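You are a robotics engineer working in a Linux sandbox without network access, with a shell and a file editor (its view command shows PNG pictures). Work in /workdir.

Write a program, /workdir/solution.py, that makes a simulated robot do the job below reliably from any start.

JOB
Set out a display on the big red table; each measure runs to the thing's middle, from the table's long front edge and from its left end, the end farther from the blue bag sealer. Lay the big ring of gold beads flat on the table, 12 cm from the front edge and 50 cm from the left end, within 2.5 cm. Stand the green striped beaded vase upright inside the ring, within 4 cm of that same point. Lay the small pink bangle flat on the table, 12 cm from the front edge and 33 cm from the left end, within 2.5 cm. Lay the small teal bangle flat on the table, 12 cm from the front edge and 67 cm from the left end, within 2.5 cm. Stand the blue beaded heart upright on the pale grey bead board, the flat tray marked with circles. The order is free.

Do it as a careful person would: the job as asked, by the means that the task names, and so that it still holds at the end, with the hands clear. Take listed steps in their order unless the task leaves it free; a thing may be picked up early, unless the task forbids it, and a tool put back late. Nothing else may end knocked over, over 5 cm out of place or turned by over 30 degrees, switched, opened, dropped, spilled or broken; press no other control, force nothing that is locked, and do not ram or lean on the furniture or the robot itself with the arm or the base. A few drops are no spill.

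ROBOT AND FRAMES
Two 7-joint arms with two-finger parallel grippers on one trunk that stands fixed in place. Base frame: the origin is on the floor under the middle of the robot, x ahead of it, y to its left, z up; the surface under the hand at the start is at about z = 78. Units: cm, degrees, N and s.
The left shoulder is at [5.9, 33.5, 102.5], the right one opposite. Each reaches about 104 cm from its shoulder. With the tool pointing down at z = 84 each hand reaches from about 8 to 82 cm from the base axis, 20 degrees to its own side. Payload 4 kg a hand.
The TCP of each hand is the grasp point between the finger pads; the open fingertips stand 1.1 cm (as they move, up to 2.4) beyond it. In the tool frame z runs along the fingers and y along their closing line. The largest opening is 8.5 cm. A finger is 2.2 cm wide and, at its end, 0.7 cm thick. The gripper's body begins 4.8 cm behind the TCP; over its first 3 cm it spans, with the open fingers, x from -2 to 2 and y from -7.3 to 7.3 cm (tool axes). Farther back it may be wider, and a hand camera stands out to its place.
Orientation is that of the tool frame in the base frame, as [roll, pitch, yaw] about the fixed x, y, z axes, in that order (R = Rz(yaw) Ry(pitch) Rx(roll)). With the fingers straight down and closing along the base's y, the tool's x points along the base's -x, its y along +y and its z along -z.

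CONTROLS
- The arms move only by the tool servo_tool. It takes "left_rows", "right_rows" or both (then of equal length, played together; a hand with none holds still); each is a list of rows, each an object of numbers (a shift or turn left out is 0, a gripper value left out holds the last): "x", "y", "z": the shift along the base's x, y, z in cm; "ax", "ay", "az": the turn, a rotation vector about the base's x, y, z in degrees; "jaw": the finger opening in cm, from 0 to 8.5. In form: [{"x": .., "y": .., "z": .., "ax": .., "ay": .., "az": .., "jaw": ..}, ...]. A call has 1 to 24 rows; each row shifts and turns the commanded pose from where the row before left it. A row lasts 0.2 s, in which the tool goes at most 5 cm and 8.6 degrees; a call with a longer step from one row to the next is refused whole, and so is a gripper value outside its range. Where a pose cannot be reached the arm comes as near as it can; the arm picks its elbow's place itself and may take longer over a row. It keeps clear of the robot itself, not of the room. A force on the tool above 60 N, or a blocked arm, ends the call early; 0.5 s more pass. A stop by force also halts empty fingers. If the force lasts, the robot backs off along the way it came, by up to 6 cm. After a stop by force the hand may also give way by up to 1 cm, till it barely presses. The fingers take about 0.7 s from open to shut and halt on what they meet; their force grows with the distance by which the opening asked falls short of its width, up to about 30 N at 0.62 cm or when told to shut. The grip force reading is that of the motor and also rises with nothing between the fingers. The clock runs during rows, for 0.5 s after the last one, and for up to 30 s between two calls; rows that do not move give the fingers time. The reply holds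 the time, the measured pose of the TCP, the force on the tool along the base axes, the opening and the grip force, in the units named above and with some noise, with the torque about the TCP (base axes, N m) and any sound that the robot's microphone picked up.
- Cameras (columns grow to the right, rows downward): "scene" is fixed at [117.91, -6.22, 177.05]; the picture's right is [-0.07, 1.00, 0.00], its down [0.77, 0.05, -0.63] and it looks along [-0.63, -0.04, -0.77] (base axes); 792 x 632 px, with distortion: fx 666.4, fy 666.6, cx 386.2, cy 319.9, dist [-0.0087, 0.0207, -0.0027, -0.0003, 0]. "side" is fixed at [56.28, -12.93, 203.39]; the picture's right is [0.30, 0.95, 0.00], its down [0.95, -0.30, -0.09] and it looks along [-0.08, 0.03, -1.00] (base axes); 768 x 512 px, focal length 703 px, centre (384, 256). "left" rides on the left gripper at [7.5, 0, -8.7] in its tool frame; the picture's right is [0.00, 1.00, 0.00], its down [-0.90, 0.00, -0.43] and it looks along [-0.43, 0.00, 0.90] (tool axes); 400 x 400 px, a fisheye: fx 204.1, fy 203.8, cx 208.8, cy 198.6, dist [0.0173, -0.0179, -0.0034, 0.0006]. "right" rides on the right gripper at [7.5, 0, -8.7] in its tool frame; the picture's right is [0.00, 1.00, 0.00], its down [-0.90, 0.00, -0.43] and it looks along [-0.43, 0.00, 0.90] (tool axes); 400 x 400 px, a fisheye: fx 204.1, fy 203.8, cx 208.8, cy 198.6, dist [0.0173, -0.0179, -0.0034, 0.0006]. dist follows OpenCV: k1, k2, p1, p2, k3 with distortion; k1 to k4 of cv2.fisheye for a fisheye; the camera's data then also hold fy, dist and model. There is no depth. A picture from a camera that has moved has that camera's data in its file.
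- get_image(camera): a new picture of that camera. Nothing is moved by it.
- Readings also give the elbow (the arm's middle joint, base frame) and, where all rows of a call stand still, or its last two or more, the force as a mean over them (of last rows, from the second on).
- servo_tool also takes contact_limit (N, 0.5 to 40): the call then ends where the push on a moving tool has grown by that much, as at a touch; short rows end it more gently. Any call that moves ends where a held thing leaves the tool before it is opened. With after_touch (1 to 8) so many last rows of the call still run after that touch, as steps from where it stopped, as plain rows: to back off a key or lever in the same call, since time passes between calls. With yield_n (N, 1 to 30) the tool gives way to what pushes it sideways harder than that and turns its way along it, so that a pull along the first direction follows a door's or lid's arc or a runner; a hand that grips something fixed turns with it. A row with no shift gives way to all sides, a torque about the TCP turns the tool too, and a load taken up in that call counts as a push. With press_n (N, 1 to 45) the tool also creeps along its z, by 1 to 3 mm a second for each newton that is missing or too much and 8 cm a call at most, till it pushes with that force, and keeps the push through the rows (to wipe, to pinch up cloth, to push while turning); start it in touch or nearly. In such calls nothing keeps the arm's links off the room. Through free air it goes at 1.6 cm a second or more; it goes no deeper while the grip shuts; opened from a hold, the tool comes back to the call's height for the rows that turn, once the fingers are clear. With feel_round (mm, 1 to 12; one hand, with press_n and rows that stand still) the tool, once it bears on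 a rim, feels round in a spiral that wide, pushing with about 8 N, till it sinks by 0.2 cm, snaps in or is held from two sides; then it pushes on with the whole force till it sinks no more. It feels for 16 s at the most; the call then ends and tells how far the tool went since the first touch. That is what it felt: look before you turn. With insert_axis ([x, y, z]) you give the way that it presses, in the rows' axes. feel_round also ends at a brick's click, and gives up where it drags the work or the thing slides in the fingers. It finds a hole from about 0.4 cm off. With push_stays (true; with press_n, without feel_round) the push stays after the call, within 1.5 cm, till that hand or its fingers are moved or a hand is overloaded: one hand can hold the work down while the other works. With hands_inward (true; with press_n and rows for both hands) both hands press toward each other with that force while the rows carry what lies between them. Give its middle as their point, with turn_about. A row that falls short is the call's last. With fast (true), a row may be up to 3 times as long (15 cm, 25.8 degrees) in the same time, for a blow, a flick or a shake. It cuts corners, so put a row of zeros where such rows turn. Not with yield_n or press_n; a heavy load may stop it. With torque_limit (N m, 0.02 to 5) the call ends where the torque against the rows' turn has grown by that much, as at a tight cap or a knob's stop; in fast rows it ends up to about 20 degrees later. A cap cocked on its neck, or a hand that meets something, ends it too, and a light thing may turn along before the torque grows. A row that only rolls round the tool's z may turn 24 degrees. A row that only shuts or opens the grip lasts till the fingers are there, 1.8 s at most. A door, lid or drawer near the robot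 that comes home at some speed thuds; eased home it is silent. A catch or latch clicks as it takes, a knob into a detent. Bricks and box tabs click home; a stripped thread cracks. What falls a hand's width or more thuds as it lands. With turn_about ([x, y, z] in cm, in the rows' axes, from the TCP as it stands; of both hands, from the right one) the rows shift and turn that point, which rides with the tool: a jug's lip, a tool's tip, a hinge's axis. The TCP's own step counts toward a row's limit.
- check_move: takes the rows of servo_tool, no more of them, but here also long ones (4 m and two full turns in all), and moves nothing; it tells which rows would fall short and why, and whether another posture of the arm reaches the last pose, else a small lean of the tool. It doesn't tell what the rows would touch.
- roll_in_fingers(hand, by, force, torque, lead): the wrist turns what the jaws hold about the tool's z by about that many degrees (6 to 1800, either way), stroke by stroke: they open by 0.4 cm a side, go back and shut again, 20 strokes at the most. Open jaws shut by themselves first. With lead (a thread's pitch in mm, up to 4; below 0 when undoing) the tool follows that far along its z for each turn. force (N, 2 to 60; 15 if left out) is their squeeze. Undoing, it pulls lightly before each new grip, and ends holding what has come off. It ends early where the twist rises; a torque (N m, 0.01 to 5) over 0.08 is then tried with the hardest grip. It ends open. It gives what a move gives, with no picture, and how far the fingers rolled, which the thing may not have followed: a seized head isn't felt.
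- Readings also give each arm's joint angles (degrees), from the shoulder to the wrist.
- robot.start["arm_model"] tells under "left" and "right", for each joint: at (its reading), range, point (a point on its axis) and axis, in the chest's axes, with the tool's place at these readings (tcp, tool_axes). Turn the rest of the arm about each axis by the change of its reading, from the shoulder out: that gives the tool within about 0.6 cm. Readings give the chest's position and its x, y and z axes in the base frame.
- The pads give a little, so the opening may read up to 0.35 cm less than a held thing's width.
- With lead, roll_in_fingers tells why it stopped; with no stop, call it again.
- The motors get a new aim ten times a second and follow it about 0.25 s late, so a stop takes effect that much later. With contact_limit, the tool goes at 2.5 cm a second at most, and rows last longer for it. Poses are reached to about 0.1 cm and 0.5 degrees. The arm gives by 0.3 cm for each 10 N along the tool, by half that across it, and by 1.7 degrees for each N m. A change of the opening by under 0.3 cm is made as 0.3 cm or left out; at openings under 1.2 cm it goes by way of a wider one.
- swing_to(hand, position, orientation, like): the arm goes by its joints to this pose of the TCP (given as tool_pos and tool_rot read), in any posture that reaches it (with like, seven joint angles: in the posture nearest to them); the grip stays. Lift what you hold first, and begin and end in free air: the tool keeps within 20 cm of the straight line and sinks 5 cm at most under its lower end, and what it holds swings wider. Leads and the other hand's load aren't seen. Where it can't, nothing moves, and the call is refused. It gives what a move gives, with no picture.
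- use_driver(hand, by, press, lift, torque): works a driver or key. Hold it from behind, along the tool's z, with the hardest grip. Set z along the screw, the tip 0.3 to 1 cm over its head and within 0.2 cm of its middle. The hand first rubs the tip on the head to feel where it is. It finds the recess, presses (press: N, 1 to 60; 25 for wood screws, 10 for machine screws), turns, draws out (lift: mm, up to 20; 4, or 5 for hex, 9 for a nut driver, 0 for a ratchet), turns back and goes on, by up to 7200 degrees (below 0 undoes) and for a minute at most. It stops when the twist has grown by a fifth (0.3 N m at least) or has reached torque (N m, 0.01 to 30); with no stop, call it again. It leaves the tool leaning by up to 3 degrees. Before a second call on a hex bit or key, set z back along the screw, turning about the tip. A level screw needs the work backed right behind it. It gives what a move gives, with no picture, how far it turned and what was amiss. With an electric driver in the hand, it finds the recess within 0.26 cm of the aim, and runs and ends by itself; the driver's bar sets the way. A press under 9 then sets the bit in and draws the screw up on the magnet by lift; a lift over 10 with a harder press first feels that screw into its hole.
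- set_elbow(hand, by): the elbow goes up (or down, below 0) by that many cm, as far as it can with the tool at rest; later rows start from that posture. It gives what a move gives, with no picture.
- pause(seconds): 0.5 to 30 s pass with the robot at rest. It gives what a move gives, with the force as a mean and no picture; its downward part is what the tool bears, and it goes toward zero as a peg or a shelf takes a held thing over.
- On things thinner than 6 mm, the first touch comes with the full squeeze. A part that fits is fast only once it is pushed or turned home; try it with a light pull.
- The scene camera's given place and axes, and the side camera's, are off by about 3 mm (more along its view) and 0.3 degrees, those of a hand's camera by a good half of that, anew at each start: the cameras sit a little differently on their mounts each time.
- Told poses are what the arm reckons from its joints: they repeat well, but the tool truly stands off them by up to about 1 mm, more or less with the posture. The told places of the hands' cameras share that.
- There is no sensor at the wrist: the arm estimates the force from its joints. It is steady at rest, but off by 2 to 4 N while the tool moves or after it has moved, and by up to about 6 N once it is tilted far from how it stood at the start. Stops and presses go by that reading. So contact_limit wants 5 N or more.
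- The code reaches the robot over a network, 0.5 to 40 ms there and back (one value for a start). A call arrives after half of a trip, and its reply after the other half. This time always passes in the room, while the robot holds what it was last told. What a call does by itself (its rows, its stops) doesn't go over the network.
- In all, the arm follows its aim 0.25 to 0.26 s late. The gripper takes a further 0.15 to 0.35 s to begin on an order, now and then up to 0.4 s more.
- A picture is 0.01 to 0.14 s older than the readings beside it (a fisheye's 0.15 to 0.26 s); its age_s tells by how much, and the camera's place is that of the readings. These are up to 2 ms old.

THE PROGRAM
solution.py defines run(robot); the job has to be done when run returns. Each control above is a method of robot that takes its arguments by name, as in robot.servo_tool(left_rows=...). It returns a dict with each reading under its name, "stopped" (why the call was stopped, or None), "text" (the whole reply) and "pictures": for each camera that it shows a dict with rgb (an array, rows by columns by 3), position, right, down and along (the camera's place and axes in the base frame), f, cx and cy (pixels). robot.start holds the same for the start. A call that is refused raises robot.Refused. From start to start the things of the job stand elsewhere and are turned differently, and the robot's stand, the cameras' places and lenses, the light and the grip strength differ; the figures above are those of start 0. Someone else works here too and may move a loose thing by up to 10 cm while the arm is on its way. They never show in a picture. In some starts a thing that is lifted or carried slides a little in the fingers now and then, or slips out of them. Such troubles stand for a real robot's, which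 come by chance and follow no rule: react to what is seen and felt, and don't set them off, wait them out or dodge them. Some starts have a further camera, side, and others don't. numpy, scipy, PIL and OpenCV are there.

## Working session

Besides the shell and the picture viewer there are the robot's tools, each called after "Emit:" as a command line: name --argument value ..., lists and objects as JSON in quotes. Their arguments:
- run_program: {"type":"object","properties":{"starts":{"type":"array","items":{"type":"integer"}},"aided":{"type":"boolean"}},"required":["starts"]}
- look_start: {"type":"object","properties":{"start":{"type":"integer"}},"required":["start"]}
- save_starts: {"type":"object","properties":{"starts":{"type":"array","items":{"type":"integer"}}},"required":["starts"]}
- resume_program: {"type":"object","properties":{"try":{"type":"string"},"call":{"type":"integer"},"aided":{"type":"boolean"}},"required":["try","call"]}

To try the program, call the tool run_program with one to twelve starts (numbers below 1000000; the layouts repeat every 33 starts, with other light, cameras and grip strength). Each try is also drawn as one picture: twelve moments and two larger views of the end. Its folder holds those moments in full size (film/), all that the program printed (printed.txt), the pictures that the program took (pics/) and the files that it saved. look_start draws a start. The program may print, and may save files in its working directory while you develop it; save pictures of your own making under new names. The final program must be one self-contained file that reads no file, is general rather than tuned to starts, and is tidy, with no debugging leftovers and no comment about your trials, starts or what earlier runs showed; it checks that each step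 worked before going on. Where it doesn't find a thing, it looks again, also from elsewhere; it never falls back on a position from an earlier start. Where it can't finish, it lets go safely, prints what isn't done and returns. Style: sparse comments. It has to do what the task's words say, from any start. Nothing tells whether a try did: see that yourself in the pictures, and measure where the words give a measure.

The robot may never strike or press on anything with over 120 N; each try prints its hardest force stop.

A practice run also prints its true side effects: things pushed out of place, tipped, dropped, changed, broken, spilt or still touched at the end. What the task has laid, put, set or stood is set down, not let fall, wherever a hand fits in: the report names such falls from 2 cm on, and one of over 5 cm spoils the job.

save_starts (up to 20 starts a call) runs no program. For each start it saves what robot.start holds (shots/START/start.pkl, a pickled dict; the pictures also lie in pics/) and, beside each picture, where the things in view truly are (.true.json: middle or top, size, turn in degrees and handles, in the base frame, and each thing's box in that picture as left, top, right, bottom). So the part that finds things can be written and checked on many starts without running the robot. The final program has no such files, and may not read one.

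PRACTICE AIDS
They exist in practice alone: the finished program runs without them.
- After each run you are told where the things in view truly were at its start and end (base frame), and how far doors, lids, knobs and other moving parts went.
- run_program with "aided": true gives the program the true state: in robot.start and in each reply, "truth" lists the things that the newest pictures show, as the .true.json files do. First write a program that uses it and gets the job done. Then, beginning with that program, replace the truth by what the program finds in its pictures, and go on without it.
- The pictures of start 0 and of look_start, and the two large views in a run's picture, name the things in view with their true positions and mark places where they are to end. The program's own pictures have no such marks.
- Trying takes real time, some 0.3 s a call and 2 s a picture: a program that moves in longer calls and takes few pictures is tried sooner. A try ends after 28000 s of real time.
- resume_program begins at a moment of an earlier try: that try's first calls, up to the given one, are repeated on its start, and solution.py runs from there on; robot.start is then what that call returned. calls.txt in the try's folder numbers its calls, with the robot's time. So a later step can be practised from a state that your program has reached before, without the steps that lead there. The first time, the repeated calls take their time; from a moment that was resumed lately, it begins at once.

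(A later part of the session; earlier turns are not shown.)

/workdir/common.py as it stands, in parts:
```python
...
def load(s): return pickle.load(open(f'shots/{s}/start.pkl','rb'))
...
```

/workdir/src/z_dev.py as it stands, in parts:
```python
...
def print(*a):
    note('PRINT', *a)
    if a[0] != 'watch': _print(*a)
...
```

```bash
cd /workdir && cat src/b_vision.py; cat src/z_dev.py
```

```text
class View:
    """One picture with its camera, and how much each pixel looks like each colour."""

    def __init__(self, picture):
        self.picture = picture
        self.at = np.array(picture['position'], float)
        self.axes = np.array([picture['right'], picture['down'], picture['along']], float)
        self.focal = np.array([picture['f'], picture.get('fy', picture['f'])])
        self.centre = np.array([picture['cx'], picture['cy']])
        self.fisheye = picture.get('model') == 'fisheye'
        rgb = cv2.GaussianBlur(picture['rgb'].astype(np.float32), (0, 0), 0.7)
        self.size = np.array(rgb.shape[1::-1])
        self.free = np.ones(rgb.shape[:2], np.float32)
        if self.fisheye:
            v, u = (np.indices(rgb.shape[:2]) - self.centre[::-1, None, None]) / self.focal[0]
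            self.free *= (np.hypot(u, v) < 1.04) & (v < 0.58)
        log = np.log(np.minimum(rgb * WHITE_BALANCE, 255 * WHITE_BALANCE.min()) + 3)
        red, blue = log[..., 0] - log[..., 1], log[..., 2] - log[..., 1]
        bluer_than_table = blue - 0.22 * red ** 2
        lit = ramp(rgb.max(2) / np.median(rgb.max(2)[self.free > 0]), 0.3, 0.6)
        blue_fringe = cv2.dilate(ramp(blue - np.maximum(red, 0), 0.05, 0.2), np.ones((7, 7)))
        self.colours = {
            'gold': ramp(-blue, 0.35, 0.9) * ramp(red, -0.2, 0.0) * ramp(-red, -0.95, -0.7),
            'pink': ramp(bluer_than_table, 0.06, 0.18) * ramp(red, 0.06, 0.2) * lit * (1 - blue_fringe),
            'teal': ramp(-red, 0.08, 0.35) * ramp(blue, -0.3, -0.1) * ramp(-blue, -0.5, -0.3),
            'blue': ramp(blue - np.maximum(red, 0), 0.15, 0.45) * ramp(red, -0.55, -0.35),
            'green': ramp(-red, 0.0, 0.35) * ramp(-blue, 0.1, 0.45),
            'grey': ramp(-np.abs(red), -0.17, -0.09) * ramp(-np.abs(blue), -0.17, -0.09) * lit,
            'table': ramp(red, 0.1, 0.24) * ramp(-np.abs(bluer_than_table), -0.3, -0.18)}

    def project(self, points):
        x, y, z = np.moveaxis((points - self.at) @ self.axes.T, -1, 0)
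        k = self.picture.get('dist')
        if self.fisheye:
            radius = np.hypot(x, y) + 1e-9
            t = np.minimum(np.arctan2(radius, z), 1.4)
            scale = t * (1 + k[0] * t ** 2 + k[1] * t ** 4 + k[2] * t ** 6 + k[3] * t ** 8) / radius
            u, v = x * scale, y * scale
        else:
            u, v = (np.clip(a / np.maximum(z, 1e-3), -1.5, 1.5) for a in (x, y))
            if k is not None:
                r2 = u * u + v * v
                scale = 1 + k[0] * r2 + k[1] * r2 ** 2 + k[4] * r2 ** 3
                u, v = (u * scale + 2 * k[2] * u * v + k[3] * (r2 + 2 * u * u),
                        v * scale + 2 * k[3] * u * v + k[2] * (r2 + 2 * v * v))
        return np.stack([u, v], -1) * self.focal + self.centre

    def rough_ray(self, pixel):
        uv = (np.asarray(pixel) - self.centre) / self.focal
        radius = np.hypot(*uv) + 1e-9
        return np.r_[uv, radius / np.tan(radius) if self.fisheye else 1.0] @ self.axes

    def read(self, points, *colours):
        """For a 2-D array of points: whether each is in sight, then its share of each colour."""
        pixels = self.project(points).astype(np.float32)
        images = [self.free] + [self.colours[c] * self.free for c in colours]
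        return [cv2.remap(image, pixels, None, cv2.INTER_LINEAR) for image in images]

    def outline(self, parts, window=None):
        """The soft silhouette of convex parts, within a window (left, top, right, bottom)."""
        window = np.r_[0, 0, self.size] if window is None else window
        width, height = window[2:] - window[:2]
        fine = 4 if max(width, height) < 160 else 2
        canvas = np.zeros((height * fine, width * fine), np.uint8)
        for part in parts:
            if ((part - self.at) @ self.axes[2]).max() > 0:
                corners = (self.project(part) - window[:2] + 0.5) * fine - 0.5
                hull = cv2.convexHull(corners.astype(np.float32))
                cv2.fillConvexPoly(canvas, np.round(hull * 16).astype(np.int32), 255, cv2.LINE_8, 4)
        small = cv2.resize(canvas, (width, height), interpolation=cv2.INTER_AREA)
        return cv2.GaussianBlur(small.astype(np.float32) / 255, (0, 0), 1.0)

    def without(self, parts):
        """The same view with whatever these convex parts cover taken out of sight."""
        view = copy.copy(self)
        view.free = self.free * (self.outline(parts) < 0.02)
        return view


def level_grid(near, reach, step, z):
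    """Points on a level plane: round a known place, or else over all that the arms can reach."""
    low, high = ((25, -90), (115, 75)) if near is None else (near[:2] - reach, near[:2] + reach)
    x, y = np.meshgrid(np.arange(low[0], high[0], step), np.arange(low[1], high[1], step), indexing='ij')
    return np.stack([x, y, np.full(x.shape, z)], -1)


def kernel_points(reach, step):
    span = np.arange(-round(reach / step), round(reach / step) + 1) * step
    return np.stack(np.meshgrid(span, span, indexing='ij'), -1)


def local_mean(values, seen, kernel):
    """The mean of the seen values under the kernel at each cell, and the share that is seen."""
    kernel = (kernel / kernel.sum()).astype(np.float32)
    share = cv2.filter2D(seen, -1, kernel, borderType=cv2.BORDER_CONSTANT)
    return cv2.filter2D(values, -1, kernel, borderType=cv2.BORDER_CONSTANT) / np.maximum(share, 0.05), share


def largest_patch(mask):
    labels, count = ndimage.label(mask)
    return labels == 1 + np.argmax(np.bincount(labels.ravel())[1:]) if count else mask


def find_corner(views):
    """The table's front left corner, with x into the table and y along its front edge, or None."""
    step, front, left = 0.2, [], []
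    grid = level_grid(np.array([50.0, 25.0]), np.array([32.0, 60.0]), step, TABLE_Z)
    for view in views:
        seen, red = view.read(grid, 'table')
        top = largest_patch(cv2.GaussianBlur(red, (0, 0), 1.0) > 0.5)
        sure = top & ndimage.binary_erosion(seen > 0.99, iterations=5)
        i, j = top.argmax(0), np.arange(top.shape[1])
        front.append(grid[i, j][sure[i, j]] - (step / 2, 0, 0))
        i, j = np.arange(top.shape[0]), top.shape[1] - 1 - top[:, ::-1].argmax(1)
        left.append(grid[i, j][sure[i, j]] + (0, step / 2, 0))
    front, left = np.vstack(front), np.vstack(left)
    if not len(front) or not len(left):
        return None

    def edge(points, normal):
        offsets = np.sort(points @ normal)
        counts = np.searchsorted(offsets, offsets + 0.5) - np.arange(len(offsets))
        first = counts.argmax()
        return counts[first] * step, offsets[first:first + counts[first]].mean()

    yaws = np.arange(-25, 25, 0.1)
    lengths = np.array([edge(front, direction(yaw))[0] + edge(left, direction(yaw + 90))[0] for yaw in yaws])
    yaw = yaws[lengths > 0.98 * lengths.max()].mean()
    (front_length, depth), (left_length, across) = edge(front, direction(yaw)), edge(left, direction(yaw + 90))
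    if front_length < 25 or left_length < 12:
        return None
    return Place(depth * direction(yaw) + across * direction(yaw + 90) + TABLE_Z * UP, turn('z', yaw))


def find_board(view, near=None):
    """The bead board by its four grey edges against the red table, or None. Near a known place three will do."""
    step = 0.5
    grid = level_grid(None if near is None else near.at, 28.0, step, TABLE_Z + BOARD_RIM)
    _, grey, red = view.read(grid, 'grey', 'table')
    offsets, best = kernel_points(16.0, step), (1.2, None)
    allowed = near is None or np.linalg.norm((grid - near.at)[..., :2], axis=-1) < 13

    def band(along, across):
        weights = (along & (np.abs(across) < 0.75)).astype(np.float32)
        return cv2.filter2D(grey - red, -1, weights / weights.sum(), borderType=cv2.BORDER_CONSTANT)

    for yaw in range(0, 180, 5):
        local, edges = offsets @ turn('z', yaw)[:2, :2], []
        for axis, sign in itertools.product((0, 1), (-1, 1)):
            along, outside = np.abs(local[..., 1 - axis]) < BOARD_HALF[1 - axis], sign * local[..., axis] - BOARD_HALF[axis]
            edges.append(np.minimum(band(along, outside + 0.75), -band(along, outside - 0.75)))
        score = sum(edges) * allowed * ((np.array(edges) > 0.2).sum(0) >= (4 if near is None else 3))
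        cell = np.unravel_index(score.argmax(), score.shape)
        if score[cell] > best[0]:
            best = score[cell], Place(np.r_[grid[cell][:2], TABLE_Z], turn('z', yaw))
    return best[1]


def fit_hoop(view, hoop, ground, start, least):
    """Centres a circle on the hoop's beads. Gives None unless at least so many twelfths of it show, on bare ground."""
    at, spokes = start, ellipse(1, 1, 0, 120)
    offsets = np.linspace(-0.9, 0.9, 19) * hoop.bead
    for _ in range(6):
        at = ground(at) + hoop.bead / 2 * UP
        seen, colour = view.read(at + spokes[:, None] * (hoop.radius + offsets)[:, None], hoop.colour)
        whole = seen[:, 8:-4].min(1) > 0.9
        weight = colour.sum(1) * whole
        normal = spokes[:, :2].T @ (spokes[:, :2] * weight[:, None]) + np.eye(2)
        at[:2] += np.linalg.solve(normal, spokes[:, :2].T @ (colour @ offsets * whole))
    flanks = at + spokes[:, None] * (hoop.radius + np.array([[-1.4], [1.4]]) * hoop.bead)
    seen, beside, red, grey = view.read(flanks, hoop.colour, 'table', 'grey')
    in_sight = whole.reshape(12, -1).mean(1) > 0.6
    beads = (colour[:, 6:-6].max(1) * whole).reshape(12, -1).mean(1)
    beaded = in_sight & (beads > 0.04 + 2 * beside.reshape(12, -1).mean(1))
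    on_bare_ground = (np.maximum(red, grey).sum(0) > 0.62 * seen.sum(0) - 10).all()
    if beaded.sum() < max(least, 0.74 * in_sight.sum()) or not on_bare_ground:
        return None
    return Place(ground(at), np.eye(3))


def find_hoop(view, hoop, ground, near=None):
    """A ring or bangle that lies flat, or None; ground gives what lies under a point."""
    step = hoop.bead / 6
    if near is None:
        grid = level_grid(None, None, step, TABLE_Z + hoop.bead / 2)
    else:
        grid = level_grid(near.at, 22.0, step, ground(near.at)[2] + hoop.bead / 2)
    seen, colour = view.read(grid, hoop.colour)
    off = np.abs(np.linalg.norm(kernel_points(hoop.radius + 1.5 * hoop.bead, step), axis=-1) - hoop.radius) / hoop.bead
    beads, share = local_mean(colour, seen, off < 0.35)
    score = beads - 2 * local_mean(colour, seen, (off > 0.9) & (off < 1.5))[0]
    score *= (share > 0.6) & (np.linalg.norm(grid - view.at, axis=-1) < 62 * hoop.bead)
    trials = [(grid[np.unravel_index(score.argmax(), score.shape)], 7)] if score.max() > hoop.faintest else []
    if near is not None:
        trials.append((near.at, 3 if hoop.radius > 5 else 4))
    return next(filter(None, (fit_hoop(view, hoop, ground, *trial) for trial in trials)), None)


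def filled(colour, weave):
    """A colour's image with the hollows of each patch, and the breaks between patches up to a width, filled in."""
    hulls = np.zeros(colour.shape, np.uint8)
    for patch in cv2.findContours((colour > 0.5).astype(np.uint8), cv2.RETR_EXTERNAL, cv2.CHAIN_APPROX_SIMPLE)[0]:
        cv2.fillConvexPoly(hulls, cv2.convexHull(patch), 1)
    disc = cv2.getStructuringElement(cv2.MORPH_ELLIPSE, (int(min(weave, 41)) | 1,) * 2)
    return cv2.morphologyEx(np.maximum(colour, cv2.erode(hulls, None)), cv2.MORPH_CLOSE, disc)


def fit_outline(view, solid, place_of, count):
    """Fits count numbers, from which place_of makes a place, to the thing's colour. Gives the place and the overlap."""
    x, steps, overlap = np.zeros(count), np.eye(count), 0.0
    scale = view.focal[0] / np.linalg.norm(placed(solid.middle * UP, place_of(x)) - view.at)
    shown = filled(view.colours[solid.colour] * view.free, solid.weave * scale)

    def drawn(values, window):
        place = place_of(values)
        return view.outline([placed(part, place) for part in solid.parts], window).ravel()

    for step in (0.8, 0.8, 0.5, 0.4, 0.3, 0.2, 0.15, 0.15, 0.15):
        pixels = view.project(placed(np.vstack(solid.parts), place_of(x)))
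        window = np.clip([pixels.min(0) - 2.5 * scale, pixels.max(0) + 2.5 * scale], 0, view.size).astype(int).ravel()
        if (window[2:] - window[:2]).min() < 6:
            return place_of(x), 0.0
        area = np.s_[window[1]:window[3], window[0]:window[2]]
        weight = view.free[area].ravel() / scale
        model, target = drawn(x, window) * weight, shown[area].ravel() * weight
        slope = np.array([drawn(x + step * d, window) - drawn(x - step * d, window) for d in steps]) * weight / (2 * step)
        overlap = np.minimum(model, target).sum() / (np.maximum(model, target).sum() + 1.0)
        x += np.clip(np.linalg.solve(slope @ slope.T + 0.02 * steps, slope @ (target - model)), -2, 2)
    return place_of(x), overlap


def fit_resting(view, solid, rest, middle, yaw, ground):
    """Fits where a thing rests, upright or fallen as rest says, from a guess at its middle and its yaw."""
    round_from_above = solid.parts is VASE

    def place_of(x):
        axes = turn('z', yaw + (0 if round_from_above else 12 * x[2])) @ rest.axes
        at = np.r_[middle[:2] + x[:2] - solid.middle * axes[:2, 2], 0]
        return Place(at + (ground(middle)[2] + rest.at[2]) * UP, axes)
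    return fit_outline(view, solid, place_of, 2 if round_from_above else 3)


def fit_held(view, solid, tool, held):
    """Fits where a thing sits in the tool's frame after sliding and turning between the pads."""
    def in_hand(x):
        spin = turn('y', 8 * x[2])
        return Place(spin @ held.at + (x[0], x[3], x[1]), spin @ held.axes)

    def place_of(x):
        return Place(placed(in_hand(x).at, tool), tool.axes @ in_hand(x).axes)
    return within(fit_outline(view, solid, place_of, 4)[0], tool)


def find_solid(view, solid, ground, near=None):
    """The upright vase, or the heart upright or fallen, or None."""
    patches, _ = ndimage.label(ndimage.binary_closing(view.colours[solid.colour] * view.free > 0.5, iterations=4))
    sizes = np.bincount(patches.ravel())[1:]
    spots = [np.argwhere(patches == 1 + i).mean(0)[::-1] for i in np.argsort(-sizes)[:4] if sizes[i] > 60]

    def guesses(heights):
        for spot, height in itertools.product(spots, heights):
            ray = view.rough_ray(spot)
            middle = view.at + ray * (TABLE_Z + height - view.at[2]) / min(ray[2], -1e-3)
            if 25 < middle[0] < 95 and -85 < middle[1] < 70 and (near is None or gap(middle, near.at) < 35):
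                yield middle

    if solid.parts is VASE:
        trials = [(STANDING, middle, 0) for middle in guesses([solid.middle, 28.0])]
    else:
        trials = [(STANDING, middle, yaw) for middle in guesses([solid.middle]) for yaw in (0, 60, 120)]
        trials += [(FALLEN_HEART, middle, yaw) for middle in guesses([5.0]) for yaw in range(0, 360, 60)]
    if near is not None:
        rest = STANDING if upright(near) else FALLEN_HEART
        trials.insert(0, (rest, placed(solid.middle * UP, near), heading_of(near.axes[:, 0])))
    best = 0.6, None
    for rest, middle, yaw in trials:
        place, overlap = fit_resting(view, solid, rest, middle, yaw, ground)
        seen = view.read(placed(np.vstack(solid.parts), place)[None])[0].mean()
        if overlap > best[0] + 0.02 and (seen > 0.35 if upright(rest) else seen > 0.7 and overlap > 0.75):
            best = overlap, place
        if best[0] > 0.9:
            break
    return best[1]


def find_clutter(views, solids, hoops, board):
    """Points above the table through which no picture shows bare table, board or hoop."""
    flat = level_grid(None, None, 1.0, TABLE_Z)
    top = flat[largest_patch(sum(view.read(flat, 'table')[1] for view in views) > 0.9)]
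    if len(top) < 100:
        return np.zeros((0, 3))
    extent = Delaunay(top[cv2.convexHull(top[:, :2].astype(np.float32), returnPoints=False)[:, 0], :2])
    points = flat.reshape(-1, 3) + np.arange(1.5, 13.0, 1.5)[:, None, None] * UP
    looks, bare = np.zeros((2,) + points.shape[:2])
    for view in views:
        view = view.without(solids)
        on_board = view.colours['grey'] * view.outline(board)
        view.colours = {'bare': np.maximum.reduce([view.colours['table'], on_board, view.outline(hoops)])}
        seen, clear = view.read(points, 'bare')
        behind = view.at + (points - view.at) * (TABLE_Z - view.at[2]) / (points[..., 2:] - view.at[2])
        seen = (seen > 0.99) & (extent.find_simplex(behind[..., :2]) >= 0)
        looks += seen
        bare += seen * clear
    return points[(looks >= 2) & (bare < 0.5)]




# ---- development logging (not in the final file) ----
import pickle, time, traceback
np.set_printoptions(precision=2, suppress=True, linewidth=200)
LOG, CALLS = [], []
def note(*a):
    with open('out.txt', 'a') as f: _print(*a, file=f)
def stack():
    return '>'.join(f.name for f in traceback.extract_stack()[:-2] if f.name in ('survey','search','inspect','take','put','watch','release','let_go','aim','change_posture','follow'))
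class Spy:
    def __init__(s, r): s.r = r; s.start = r.start; s.Refused = r.Refused; s.st = {k: v for k, v in r.start.items() if k not in ('pictures', 'arm_model')}; s.n = 0
    def __getattr__(s, name):
        def f(**kw):
            s.n += 1
            try: r = getattr(s.r, name)(**kw)
            except s.Refused as e: note(s.n, name, 'REFUSED', e); raise
            s.st.update({k: v for k, v in r.items() if k not in ('pictures',)})
            if name == 'get_image':
                LOG.append(dict(tag=stack(), n=s.n, cam=kw['camera'], pic=r['pictures'][kw['camera']], truth=r.get('truth'), st=dict(s.st))); note(s.n, 'pic', len(LOG) - 1, kw['camera'], stack())
            elif name == 'check_move':
                if 'fall short' in r['text']: note(s.n, 'check', r['text'][:400])
            else:
                h = kw.get('hand') or ('left' if 'left_rows' in kw else 'right')
                CALLS.append((stack(), h, dict(s.st)))
                note(s.n, name[:5], h[0], 't=%.0f' % r['clock'], Arm(None, h, r).pose(), 'o', r[h + '_opening'], 'F', r[h + '_contact_force'], 'q', np.round(r[h + '_joint angles']).astype(int).tolist(), stack(), (r['stopped'] or '')[:70], *[l for l in r['text'].split('\n') if 'sound' in l or 'hear' in l or 'thud' in l or 'short' in l])
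            return r
        return f
_find, _plan, _print = Table.find, Job.plan, print
def print(*a):
    note('PRINT', *a)
    if a[0] != 'watch': _print(*a)
def find(self, view, name):
    p = _find(self, view, name)
    note('     find', name, None if p is None else (p.at, '%.0f' % heading_of(p.axes[:, 0]), 'up' if upright(p) else 'LYING'))
    return p
def plan(self, name, spots):
    t = time.time(); p = _plan(self, name, spots); note('   PLAN', name, p and (p[0].side, p[1]), '%.1fs' % (time.time() - t))
    CALLS.append(('plan', name, dict(where={k: tuple(v) for k, v in self.table.where.items()}, clutter=self.table.clutter.astype(np.float16), corner=tuple(self.table.corner))))
    return p
Table.find, Job.plan = find, plan
def run(robot):
    job = Job(Spy(robot))
    try: job.run()
    finally:
        note('CORNER', job.table.corner and job.table.corner.at, 'WHERE', {k: v.at for k, v in job.table.where.items()})
        pickle.dump(LOG, open('log.pkl', 'wb')); pickle.dump(CALLS, open('calls.pkl', 'wb'))
```

```bash
cd /workdir && cat tv.py events.py chk.py; ls runs/015_start71; cat runs/015_start71/out.txt | head -100
```

```text
import time,sys
exec(''.join(open('src/'+f).read() for f in ('a_head.py','b_vision.py','c_arm.py','d_job.py')))
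from common import *
np.set_printoptions(precision=2,suppress=True,linewidth=200)
def mkview(pic,st,cam):
    v=View(pic)
    return v.without(Arm(None,cam,st).fingers()) if cam in('left','right') else v
def ev(e): return mkview(e['pic'],e['st'],e['cam'])
def floor_of(T):
    b=[t for t in T if t['name']=='bead board' and 'top' in t]
    if not b: return lambda p:np.r_[p[:2],78.]
    b=b[0]['top']; return lambda p:np.r_[p[:2],78.5 if abs(p[0]-b[0])<7.5 and abs(p[1]-b[1])<12 else 78.]
def rep(S):
    for k in S:
        v=S[k]; ok=np.array([x for x in v if x is not None])
        print(f'{k:34s} {len(ok)}/{len(v)}',*( ('mean',ok.mean(0),'maxabs',np.abs(ok).max(0)) if len(ok) else ()))
def L(run): return pickle.load(open(glob.glob(f'runs/{run}')[0]+'/log.pkl','rb'))
def show(run,idx,cols=4,w=400,fn='v/a.png'):
    l=L(run); ims=[]
    for i in idx:
        im=(255*(l[i]['pic']['rgb']/255.)**0.8).astype(np.uint8).copy(); cv2.putText(im,f"{i} {l[i]['cam']} {l[i]['tag']}",(5,390),0,0.5,(255,255,0),1); ims.append(im)
    mont(ims,cols,fn,w=w)
import sys,pickle,glob,numpy as np
from scipy.spatial.transform import Rotation as Rot
np.set_printoptions(precision=1,suppress=True)
def named(T,prev):
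    o={}
    for t in T:
        if t['name']=='bead bangle': continue
        if 'centre' in t or t['name']=='bead board' and 'top' in t:
            n=t['name']+('' if 'centre' in t else ' top')
            if n in('bead cup','large bead','bead board'): continue
            o[n]=t
    B=[t for t in T if t['name']=='bead bangle']
    if 'pink' not in prev and len(B)==2:
        B.sort(key=lambda t:-t['centre'][1]); o['pink'],o['teal']=B
    elif 'pink' in prev:
        d=lambda t,k:np.linalg.norm(np.array(t['centre'])-prev[k]['centre'])
        if len(B)==2:
            if min(d(B[0],'pink'),d(B[1],'teal'))>min(d(B[1],'pink'),d(B[0],'teal')): B=B[::-1]
            o['pink'],o['teal']=B
        elif B: o['pink' if d(B[0],'pink')<d(B[0],'teal') else 'teal']=B[0]
    return o
for d in sys.argv[1:]:
    C=pickle.load(open(d+'/calls.pkl','rb')); prev={}; pst=None; print('==',d)
    for i,(tag,hand,st) in enumerate(C):
        if tag=='plan' or 'truth' not in st: continue
        cur=named(st['truth'],prev)
        p=np.array(st[hand+'_tool_pos']); R=Rot.from_euler('xyz',st[hand+'_tool_rot'],degrees=True).as_matrix()
        for n,t in cur.items():
            if n in prev:
                c=np.array(t.get('centre',t.get('top'))); c0=np.array(prev[n].get('centre',prev[n].get('top')))
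                if np.linalg.norm(c-c0)>0.45 or abs(t.get('tilt',0)-prev[n].get('tilt',0))>1:
                    p0=np.array(pst[hand+'_tool_pos']); R0=Rot.from_euler('xyz',pst[hand+'_tool_rot'],degrees=True).as_matrix()
                    rel=R.T@(c-p)-R0.T@(c0-p0)
                    if np.linalg.norm(rel)>0.3 or abs(t.get('tilt',0)-prev[n].get('tilt',0))>1:
                        print(i,st['clock'],tag,hand[0],n,c0,'->',c,'yaw',prev[n].get('yaw'),t.get('yaw'),'tilt',prev[n].get('tilt'),t.get('tilt'),'tcp',p0,p,'o',st[hand+'_opening'],'rel',rel)
        prev.update(cur); pst=st
# end-state errors from the dev logs
import sys,pickle,numpy as np,re
for d in sys.argv[1:]:
    C=pickle.load(open(d+'/calls.pkl','rb')); o=open(d+'/out.txt').read()
    print(d[5:],'t',[c[2]['clock'] for c in C if c[0]!='plan'][-1],[l[6:60] for l in o.split('\n') if l.startswith('PRINT') and 'set out' not in l and 'watch' not in l or 'REFUSED' in l])
calls.pkl
calls.txt
film
film.png
log.pkl
out.txt
pics
printed.txt
solution.py
1 servo l t=2 [  40.14   22.36  119.01 -180.      0.  ] o 8.51 F [-0.1, 0.2, -1.5] q [3, 7, -17, 72, 2, 100, 160] survey 
2 swing l t=11 [ 45.98  30.01 119.01  -0.07   9.9 ] o 8.51 F [-0.7, 1.4, -0.2] q [5, 5, 0, 76, 1, 90, -5] survey 
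3 servo r t=12 [ 42.63 -17.25 119.04 180.     0.  ] o 8.51 F [1.9, -0.7, -0.7] q [0, 15, -34, 65, 9, 102, 149] survey 
4 swing r t=21 [ 45.98 -29.95 119.04  -0.     9.8 ] o 8.51 F [1.0, -1.0, 0.8] q [0, 5, -6, 75, 2, 90, -5] survey 
5 pic 0 left survey
6 pic 1 right survey
     find vase None
     find vase (array([ 45.53, -37.3 ,  78.  ]), '0', 'up')
     find heart (array([43.19, 40.13, 78.  ]), '17', 'up')
     find board (array([74.5, -2.5, 78. ]), '90', 'up')
     find ring (array([44.19, -9.39, 78.  ]), '0', 'up')
     find pink (array([74.91,  2.17, 78.5 ]), '0', 'up')
     find teal (array([75.45, -7.91, 78.5 ]), '0', 'up')
7 pic 2 scene survey
8 pic 3 side survey
10 servo r t=24 [ 39.61 -36.82 118.48  -5.31   5.4 ] o 8.51 F [1.2, 0.2, -0.4] q [-7, 0, -1, 82, 0, 93, 1] inspect>follow 
11 pic 4 right inspect
     find vase (array([ 45.36, -37.38,  78.  ]), '0', 'up')
13 servo r t=27 [ 38.52 -12.94 100.49  32.02   4.7 ] o 8.51 F [0.0, -1.2, 0.5] q [18, 10, -16, 104, 3, 62, -3] inspect>follow 
14 pic 5 right inspect
     find ring (array([44.07, -9.4 , 78.  ]), '0', 'up')
   PLAN ring ('left', array([ 48.56,  -5.41,  80.59, -48.34,   0.  ])) 0.1s
16 servo r t=30 [ 46.06 -29.96 119.    -0.13   9.9 ] o 8.51 F [0.9, -1.1, -1.1] q [3, 5, -2, 75, 1, 90, -5] take>follow 
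18 servo l t=35 [ 48.56  -5.41  87.56 -48.4    0.1 ] o 8.51 F [1.0, 0.6, -1.1] q [34, 45, -16, 72, 12, 64, -2] take>follow 
19 servo l t=37 [ 48.56  -5.41  87.58 -48.4    0.1 ] o 4.25 F [1.0, 0.5, -1.3] q [34, 45, -16, 72, 12, 64, -2] take 
20 pic 6 left take>aim
     find ring (array([44.32, -9.52, 78.  ]), '0', 'up')
21 servo l t=38 [ 48.85  -5.53  87.58 -48.4   -0.2 ] o 4.25 F [-0.1, 0.1, -0.9] q [34, 46, -16, 71, 13, 65, -2] take 
22 servo l t=41 [ 48.74  -5.54  84.04 -48.1    0.1 ] o 4.25 F [0.8, 0.4, -0.3] q [34, 48, -15, 74, 13, 60, -3] take 
23 pic 7 left take>aim
     find ring (array([44.3 , -9.47, 78.  ]), '0', 'up')
24 servo l t=43 [ 48.77  -5.48  80.61 -48.1    0.1 ] o 4.25 F [1.3, -0.3, -0.4] q [34, 51, -15, 76, 14, 55, -3] take 
25 servo l t=45 [ 48.78  -5.48  80.64 -48.5    0.1 ] o 1.96 F [2.1, -0.1, -0.9] q [34, 51, -15, 76, 14, 55, -3] take 
26 pic 8 left take
     find ring (array([44.38, -9.12, 78.  ]), '0', 'up')
27 servo l t=47 [ 48.84  -5.45  83.59 -48.5    0.1 ] o 1.96 F [-0.2, 0.8, -1.1] q [34, 48, -15, 74, 13, 59, -3] take 
29 servo l t=51 [ 50.35  10.76  83.7  -33.8    0.2 ] o 1.96 F [0.2, 1.0, -1.9] q [19, 39, -12, 93, 10, 49, -2] put>follow 
30 servo l t=53 [ 50.41  10.77  80.65 -33.3   -0.1 ] o 1.96 F [1.0, 0.3, -0.6] q [19, 42, -12, 94, 10, 45, -2] put 
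31 servo l t=54 [ 50.41  10.77  80.66 -33.3   -0.1 ] o 4.25 F [0.8, 0.4, -0.6] q [19, 42, -12, 94, 10, 45, -2] put>release 
32 servo l t=56 [ 50.37  10.73  87.67 -33.3   -0.1 ] o 4.25 F [0.2, 0.9, 0.0] q [18, 36, -13, 90, 9, 55, -1] put>release 
34 servo l t=59 [ 41.51   9.85 100.44 -33.69   5.1 ] o 4.25 F [-0.2, 0.5, -0.6] q [20, 16, -16, 97, 5, 63, -4] inspect>follow 
35 pic 9 left inspect
     find ring (array([47.05,  5.99, 78.  ]), '0', 'up')
37 servo l t=62 [ 46.06  30.02 118.99   0.04  10.1 ] o 4.25 F [-0.9, 0.4, -0.6] q [3, 5, -2, 76, 1, 89, -5] survey>follow 
38 servo l t=64 [ 46.06  30.02 119.     0.04  10.1 ] o 8.51 F [-0.9, 0.5, -0.4] q [3, 5, -2, 76, 1, 89, -5] survey 
39 pic 10 left survey
40 pic 11 right survey
     find vase (array([ 45.5 , -37.34,  78.  ]), '0', 'up')
     find heart (array([43.15, 40.14, 78.  ]), '18', 'up')
     find board (array([75., -3., 78.]), '90', 'up')
     find ring (array([46.99,  6.13, 78.  ]), '0', 'up')
     find pink (array([74.88,  2.18, 78.5 ]), '0', 'up')
     find teal (array([75.63, -7.57, 78.5 ]), '0', 'up')
41 pic 12 scene survey
42 pic 13 side survey
44 servo l t=68 [ 65.7    6.3   99.59 -24.27  15.  ] o 8.51 F [-0.4, 1.1, -1.3] q [19, 40, -10, 61, 7, 65, -4] inspect>follow 
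45 pic 14 left inspect
     find pink (array([75.05,  2.09, 78.5 ]), '0', 'up')
   PLAN pink ('left', array([ 72.37,  -0.  ,  81.31, -48.43,  16.  ])) 0.1s
47 servo l t=71 [ 72.39  -0.01  88.26 -48.57  15.9 ] o 8.51 F [-0.8, -0.1, -0.4] q [18, 59, -16, 44, 9, 63, 21] take>follow 
48 servo l t=72 [ 72.38  -0.01  88.26 -48.57  15.9 ] o 3.4 F [-0.7, -0.1, -0.5] q [18, 59, -16, 44, 9, 63, 21] take 
49 pic 15 left take>aim
     find pink (array([75.13,  2.05, 78.5 ]), '0', 'up')
50 servo l t=75 [ 72.41  -0.07  84.85 -48.57  15.9 ] o 3.4 F [-0.2, 1.0, -0.3] q [18, 61, -16, 47, 9, 59, 21] take 
51 pic 16 left take>aim
     find pink (array([75.11,  2.04, 78.5 ]), '0', 'up')
52 servo l t=78 [ 72.44  -0.    81.24 -48.01  16.1 ] o 3.4 F [-1.5, 0.0, -1.1] q [18, 63, -16, 49, 9, 54, 20] take 
53 servo l t=79 [ 72.45  -0.    81.26 -48.01  16.2 ] o 1.37 F [-1.3, -0.1, -0.7] q [18, 63, -16, 49, 9, 54, 20] take 
54 pic 17 left take
     find pink (array([75.32,  1.82, 78.5 ]), '0', 'up')
55 servo l t=81 [ 72.48  -0.07  84.3  -48.    15.9 ] o 1.15 F [0.0, 0.1, -0.3] q [18, 61, -16, 47, 9, 58, 20] take 
57 servo l t=85 [ 59.1   10.03  84.   -31.5   16.1 ] o 1.15 F [0.1, 0.2, -0.2] q [16, 40, -10, 94, 7, 31, 4] put>follow 
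58 servo l t=88 [ 45.74  20.    83.79 -14.07  16.4 ] o 1.15 F [0.1, -0.3, -0.7] q [20, 24, 1, 126, 5, 14, -10] put>follow 
59 servo l t=90 [ 45.79  19.94  81.55 -14.04  17.1 ] o 0.0 F [-1.7, -0.2, 7.7] q [21, 28, 2, 127, 6, 8, -10] put stopped in row 8 (left hand): the force on the tool changed by as much
PRINT the pink slipped
60 servo l t=93 [ 45.74  19.97  81.58 -14.04  17.  ] o 3.4 F [-0.5, 0.0, -0.7] q [21, 28, 2, 127, 6, 8, -10] let_go>release 
61 servo l t=95 [ 45.8   19.95  88.26 -14.04  16.6 ] o 3.4 F [-0.6, 1.0, -0.3] q [19, 18, 0, 123, 5, 22, -9] let_go>release 
63 servo l t=98 [ 45.95  30.08 119.03   0.16  10.1 ] o 3.4 F [0.0, 0.5, -0.9] q [9, 5, 5, 76, 0, 89, -4] survey>follow 
64 servo l t=100 [ 45.95  29.99 119.02   0.16  10.1 ] o 8.51 F [0.1, 0.1, -1.2] q [9, 5, 5, 76, 0, 89, -4] survey 
65 pic 18 left survey
66 pic 19 right survey
     find vase (array([ 45.49, -37.34,  78.  ]), '0', 'up')
     find heart (array([43.21, 40.17, 78.  ]), '17', 'up')
     find board (array([75., -3., 78.]), '90', 'up')
     find ring (array([47.  ,  6.14, 78.  ]), '0', 'up')
     find pink (array([46.23, 22.15, 78.  ]), '0', 'up')
     find teal (array([75.62, -7.58, 78.5 ]), '0', 'up')
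67 pic 20 scene survey
68 pic 21 side survey
70 servo l t=103 [ 39.74  23.98 100.48 -15.7    5.  ] o 8.51 F [-0.6, 1.1, -1.1] q [13, 5, -2, 110, 0, 60, 1] inspect>follow 
71 pic 22 left inspect
     find pink (array([46.2 , 22.06, 78.  ]), '0', 'up')
   PLAN pink ('left', array([ 47.13,  25.33,  80.6 , -15.85,   0.  ])) 0.1s
73 servo l t=105 [ 47.16  25.37  87.57 -16.3   -0.1 ] o 8.51 F [-0.6, -0.1, -0.8] q [10, 27, 0, 106, 0, 47, 6] take>follow 
74 servo l t=107 [ 47.16  25.37  87.59 -16.3   -0.1 ] o 3.4 F [-0.6, -0.2, -1.0] q [10, 27, 0, 106, 0, 47, 6] take 
75 pic 23 left take>aim
     find pink (array([46.17, 22.05, 78.  ]), '0', 'up')
76 servo l t=110 [ 47.14  25.32  84.1  -15.8   -0.1 ] o 3.4 F [0.7, 1.3, -1.1] q [10, 30, 0, 109, 0, 41, 5] take 
77 pic 24 left take>aim
     find pink (array([46.15, 22.06, 78.  ]), '0', 'up')
```

```bash
cd /workdir && python3 events.py runs/015_start71 | cut -c1-230; grep -n "PRINT\|PLAN" runs/015_start71/out.txt
```

```text
== runs/015_start71
29 81.2 take l pink [75.2  1.8 79.1] -> [74.7  2.3 81.5] yaw -95.0 -85.0 tilt 1 19 tcp [72.5 -0.  81.3] [72.5 -0.1 84.3] o 1.15 rel [-0.9  0.   0.4]
32 90.4 put l pink [46.3 23.2 81. ] -> [46.4 23.1 78.6] yaw -51.0 -52.0 tilt 19 1 tcp [45.7 20.  83.8] [45.8 19.9 81.5] o 0.0 rel [-0.   0.   0.2]
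33 92.8 let_go>release l pink [46.4 23.1 78.6] -> [46.1 21.9 78.6] yaw -52.0 -52.0 tilt 1 0 tcp [45.8 19.9 81.5] [45.7 20.  81.6] o 3.4 rel [0.1 1.3 0. ]
62 158.4 put>follow l teal [75.6 -7.9 82.1] -> [66.8 -9.6 79.5] yaw -88.0 -80.0 tilt 0 16 tcp [76.2 -4.5 84.4] [64.7 -6.2 84.3] o 0.0 rel [ 1.6 -1.5  3.6]
77 193.6 take l bead board top [74.9 -3.1 78.5] -> [75.8 -2.4 78.5] yaw -90.0 -90.0 tilt None None tcp [69.2 -7.1 81.7] [69.1 -7.3 81.8] o 1.21 rel [-0.  -1.2  0.2]
77 193.6 take l teal [66.9 -9.7 79.5] -> [ 67.2 -10.1  79.7] yaw -80.0 -73.0 tilt 16 11 tcp [69.2 -7.1 81.7] [69.1 -7.3 81.8] o 1.21 rel [ 0.4 -0.1  0. ]
81 203.7 put>release l teal [ 47.  -11.   79.2] -> [ 46.9 -10.9  78.6] yaw -73.0 -71.0 tilt 11 0 tcp [48.9 -8.1 81.4] [48.9 -8.1 81.3] o 3.44 rel [-0.3  0.   0.4]
97 245.6 put>follow l beaded heart [42.9 40.  85.9] -> [43.4 40.3 83.9] yaw -162.0 -159.0 tilt 0 31 tcp [42.8 40.  88.3] [42.8 39.9 88.8] o 4.88 rel [-0.2 -0.1  2.5]
99 248.0 let_go>release l beaded heart [43.5 40.3 83.9] -> [47.1 36.6 80.5] yaw -159.0 -108.0 tilt 31 81 tcp [42.8 40.  88.8] [42.8 40.  88.8] o 5.56 rel [1.1 4.6 3.9]
111 274.5 take l beaded heart [47.2 36.5 80.5] -> [48.5 36.2 80.6] yaw -109.0 -109.0 tilt 81 82 tcp [43.7 37.7 80.3] [43.7 37.7 81.7] o 5.53 rel [ 1.8 -0.1  0.6]
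124 302.5 take l beaded heart [48.6 36.2 80.5] -> [52.7 36.  80.5] yaw -111.0 -94.0 tilt 81 81 tcp [45.1 37.4 80.3] [45.1 37.5 82.1] o 1.67 rel [ 4.4 -1.2  0. ]
136 330.1 take l beaded heart [52.7 36.  80.5] -> [57.5 35.8 80.6] yaw -96.0 -74.0 tilt 81 82 tcp [49.1 36.4 80.4] [49.1 36.4 82.2] o 1.37 rel [ 5.1 -0.3 -0.4]
150 362.2 put>follow l beaded heart [57.4 35.5 83.4] -> [57.8 31.5 83.8] yaw -72.0 -74.0 tilt 82 75 tcp [53.9 34.6 83. ] [54.3 30.9 83.1] o 7.49 rel [0.  0.  0.1]
151 364.1 put>follow l beaded heart [57.8 31.5 83.8] -> [58.  27.4 84.1] yaw -74.0 -77.0 tilt 75 68 tcp [54.3 30.9 83.1] [54.6 27.1 82.9] o 7.49 rel [-0.  0. -0.]
152 366.0 put>follow l beaded heart [58.  27.4 84.1] -> [58.2 23.4 84.6] yaw -77.0 -79.0 tilt 68 62 tcp [54.6 27.1 82.9] [55.  23.3 83.1] o 7.49 rel [-0.  0.  0.]
153 367.9 put>follow l beaded heart [58.2 23.4 84.6] -> [58.4 19.4 84.9] yaw -79.0 -81.0 tilt 62 55 tcp [55.  23.3 83.1] [55.3 19.6 83. ] o 7.49 rel [0.1 0.  0. ]
154 369.8 put>follow l beaded heart [58.4 19.4 84.9] -> [58.5 15.4 85.3] yaw -81.0 -83.0 tilt 55 48 tcp [55.3 19.6 83. ] [55.7 15.8 83. ] o 7.49 rel [0. 0. 0.]
155 371.7 put>follow l beaded heart [58.5 15.4 85.3] -> [58.6 11.4 85.6] yaw -83.0 -86.0 tilt 48 42 tcp [55.7 15.8 83. ] [56.1 11.9 83. ] o 7.49 rel [-0.  0. -0.]
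156 373.6 put>follow l beaded heart [58.6 11.4 85.6] -> [58.5  7.6 85.8] yaw -86.0 -88.0 tilt 42 35 tcp [56.1 11.9 83. ] [56.4  8.2 83. ] o 7.49 rel [-0. -0.  0.]
157 375.1 put>follow l beaded heart [58.5  7.6 85.8] -> [63.2  4.3 80.5] yaw -88.0 -80.0 tilt 35 80 tcp [56.4  8.2 83. ] [56.8  4.6 83.2] o 2.36 rel [ 1.  -1.4  7.2]
174 415.4 put>follow r beaded heart [58.  -0.1 84.2] -> [57.4 -3.3 80.5] yaw -78.0 -74.0 tilt 81 81 tcp [54.3 -0.9 83.7] [54.1 -4.7 83.7] o 6.16 rel [-0.3 -0.6  3.6]
175 416.2 let_go r beaded heart [57.4 -3.3 80.5] -> [58.6 -3.5 80.5] yaw -74.0 -68.0 tilt 81 79 tcp [54.1 -4.7 83.7] [54.1 -4.6 84.3] o 1.76 rel [1.1 0.5 0.7]
176 418.0 let_go>release r beaded heart [58.6 -3.5 80.5] -> [58.8 -3.5 80.5] yaw -68.0 -68.0 tilt 79 81 tcp [54.1 -4.6 84.3] [54.1 -4.6 84.3] o 2.48 rel [ 0.2  0.1 -0. ]
188 446.6 take r beaded heart [58.7 -3.3 80.5] -> [58.8 -3.2 82.7] yaw -69.0 -69.0 tilt 81 85 tcp [55.2 -4.7 80.3] [55.2 -4.7 82.7] o 7.2 rel [ 0.1 -0.   0.2]
190 450.3 put>follow r beaded heart [58.8 -3.3 82.9] -> [62.1 -2.9 83.9] yaw -69.0 -70.0 tilt 85 72 tcp [55.2 -4.7 83. ] [58.6 -4.4 83. ] o 7.2 rel [-0.  -0.1 -0.1]
191 452.6 put>follow r beaded heart [62.1 -2.9 83.9] -> [65.3 -2.7 84.6] yaw -70.0 -71.0 tilt 72 59 tcp [58.6 -4.4 83. ] [62.1 -4.  82.9] o 7.2 rel [-0.   0.1  0.1]
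192 454.9 put>follow r beaded heart [65.3 -2.7 84.6] -> [68.2 -2.5 85.4] yaw -71.0 -72.0 tilt 59 45 tcp [62.1 -4.  82.9] [65.5 -3.7 83. ] o 7.2 rel [ 0.  -0.1  0. ]
193 457.2 put>follow r beaded heart [68.2 -2.5 85.4] -> [71.  -2.4 86.1] yaw -72.0 -72.0 tilt 45 32 tcp [65.5 -3.7 83. ] [68.9 -3.3 83. ] o 7.2 rel [-0.   0.  -0.1]
194 459.6 put>follow r beaded heart [71.  -2.4 86.1] -> [73.7 -2.2 86.5] yaw -72.0 -72.0 tilt 32 19 tcp [68.9 -3.3 83. ] [72.3 -2.9 82.9] o 7.2 rel [ 0.1 -0.   0. ]
195 461.9 put>follow r beaded heart [73.7 -2.2 86.5] -> [76.4 -2.3 86.8] yaw -72.0 -72.0 tilt 19 5 tcp [72.3 -2.9 82.9] [75.9 -2.5 83. ] o 7.2 rel [-0.  0. -0.]
198 468.1 put>release r beaded heart [76.4 -2.3 84.1] -> [76.  -2.4 83.9] yaw -72.0 -72.0 tilt 5 0 tcp [75.9 -2.5 80.3] [75.9 -2.5 80.3] o 7.96 rel [-0.4 -0.1 -0.3]
200 471.5 put>release r beaded heart [76.  -2.4 83.9] -> [71.6 -4.4 83.9] yaw -72.0 -81.0 tilt 0 0 tcp [75.9 -2.5 80.3] [69.4 -5.4 80. ] o 8.51 rel [1.3 0.  1.8]
200 471.5 put>release r bead board top [76.1 -2.2 78.5] -> [71.7 -4.2 78.5] yaw -91.0 -100.0 tilt None None tcp [75.9 -2.5 80.3] [69.4 -5.4 80. ] o 8.51 rel [1.3 0.  1.9]
200 471.5 put>release r beaded pen pot [ 77.  -20.   82.3] -> [ 76.8 -20.5  82.3] yaw -90.0 -87.0 tilt 0 0 tcp [75.9 -2.5 80.3] [69.4 -5.4 80. ] o 8.51 rel [3.5 0.4 5.7]
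201 474.0 inspect>follow r beaded heart [71.6 -4.4 83.9] -> [72.6 -2.  81. ] yaw -81.0 -89.0 tilt 0 81 tcp [69.4 -5.4 80. ] [69.4 -5.3 99.5] o 8.51 rel [-18.7  -1.7  12.4]
22:   PLAN ring ('left', array([ 48.56,  -5.41,  80.59, -48.34,   0.  ])) 0.1s
59:   PLAN pink ('left', array([ 72.37,  -0.  ,  81.31, -48.43,  16.  ])) 0.1s
75:PRINT the pink slipped
93:   PLAN pink ('left', array([ 47.13,  25.33,  80.6 , -15.85,   0.  ])) 0.1s
128:   PLAN teal ('left', array([ 76.14,  -4.43,  81.34, -18.69,  28.  ])) 0.1s
144:PRINT the teal slipped
162:   PLAN teal ('left', array([ 69.17,  -6.85,  81.33, -47.11,  20.  ])) 0.1s
207:   PLAN heart ('left', array([42.78, 39.91, 85.86, 18.56, 18.  ])) 0.2s
222:PRINT the heart slipped
242:   PLAN heart ('left', array([ 43.76,  37.55,  80.24, -16.15, -24.  ])) 0.1s
257:PRINT the heart slipped
277:   PLAN heart ('left', array([ 45.2 ,  37.24,  80.24, -17.23, -24.  ])) 0.2s
291:PRINT the heart slipped
310:   PLAN heart ('left', array([ 49.16,  36.16,  80.24,  -3.4 , -24.  ])) 0.2s
324:PRINT the heart slipped
343:   PLAN heart ('left', array([ 53.93,  35.16,  80.24,  13.38, -24.  ])) 0.2s
366:PRINT the heart slipped
385:   PLAN heart ('right', array([60.14,  3.61, 79.95, 10.97,  0.  ])) 0.2s
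404:PRINT the heart slipped
424:   PLAN heart ('right', array([ 55.42,  -4.65,  80.22,  23.58, -20.  ])) 0.3s
477:   PLAN heart ('right', array([68.9 , -1.98, 80.52,  2.57,  4.  ])) 0.1s
531:   PLAN vase ('left', array([  45.38,  -37.38,  103.7 , -105.88,   90.  ])) 0.0s
554:PRINT watch [-0.2   0.06 -0.2 ] 0.33467453937291225
584:PRINT Not done: stand the heart on the board
```

```bash
cd /workdir && cat > t33.py <<'EOF'
import sys,pickle,glob,numpy as np
from scipy.spatial.transform import Rotation as Rot
np.set_printoptions(precision=2,suppress=True)
for d in sorted(glob.glob(sys.argv[1])):
    try: C=pickle.load(open(d+'/calls.pkl','rb'))
    except Exception: continue
    prev=None; n=0; tilt0=None
    for i,(tag,hand,st) in enumerate(C):
        if tag=='plan' or 'truth' not in st: continue
        h=[t for t in st['truth'] if t['name']=='beaded heart' and 'centre' in t]
        if not h: continue
        h=h[0]; p=np.array(st[hand+'_tool_pos']); R=Rot.from_euler('xyz',st[hand+'_tool_rot'],degrees=True).as_matrix()
        o=st[hand+'_opening']; rel=R.T@(np.array(h['centre'])-p); tt=np.degrees(np.arctan2(R[2,0],-R[2,2]))
        held=np.linalg.norm(rel)<7 and o<5.6 and o>4
        if prev is not None and prev[0] and prev[3]<20:
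            if o<5.6 and (np.linalg.norm(rel-prev[1])>0.25):
                print(d[5:],i,tag,'tooltilt %.0f'%tt,'o',prev[2],o,'rel',prev[1],rel,'tilt',prev[3],h.get('tilt'),'z',h['centre'][2])
        prev=(held,rel,o,h.get('tilt',0))
EOF
python3 t33.py 'runs/0*' | cut -c1-200
```

```text
005_start1 49 move tooltilt 25 o 5.36 5.33 rel [-0.52  0.    2.25] [-1.1   0.02  1.89] tilt 1 6 z 87.2
008_start46 91 put>follow tooltilt 36 o 5.35 5.32 rel [-0.97  0.    2.2 ] [-1.29  0.04  2.13] tilt 0 5 z 86.2
013_start53 67 put>follow tooltilt 34 o 5.36 4.49 rel [-1.14  0.    2.05] [-2.65  0.01  4.72] tilt 0 1 z 83.5
013_start60 70 put>follow tooltilt 32 o 5.31 5.2 rel [-1.29  0.04  2.11] [-2.07  0.11  2.14] tilt 3 6 z 85.8
014_start68 65 put>follow tooltilt 22 o 5.37 5.29 rel [-0.94  0.05  2.29] [-1.    0.05  2.63] tilt 0 2 z 86.1
014_start68 66 put>follow tooltilt 23 o 5.29 5.08 rel [-1.    0.05  2.63] [-1.17  0.07  3.42] tilt 2 1 z 85.3
014_start71 65 take tooltilt 18 o 5.36 4.97 rel [-0.54 -0.    2.38] [-1.24 -0.01  4.35] tilt 0 21 z 83.9
014_start72 65 take tooltilt 40 o 5.36 4.97 rel [-1.23  0.03  1.96] [-2.96  0.13  2.74] tilt 0 1 z 84.2
015_start71 97 put>follow tooltilt 18 o 5.36 4.88 rel [-0.66 -0.02  2.36] [-0.83 -0.15  4.87] tilt 0 31 z 83.9
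015_start72 108 put>follow tooltilt 40 o 5.33 5.26 rel [-1.31  0.1   1.91] [-1.99  0.12  2.08] tilt 4 5 z 85.8
015_start74 66 take tooltilt 30 o 5.36 4.71 rel [-1.05 -0.01  2.2 ] [-1.45 -0.04  4.55] tilt 0 0 z 83.7
015_start75 62 take tooltilt 18 o 5.36 4.92 rel [-0.63  0.05  2.41] [-1.95  0.13  3.92] tilt 0 7 z 84.0
```

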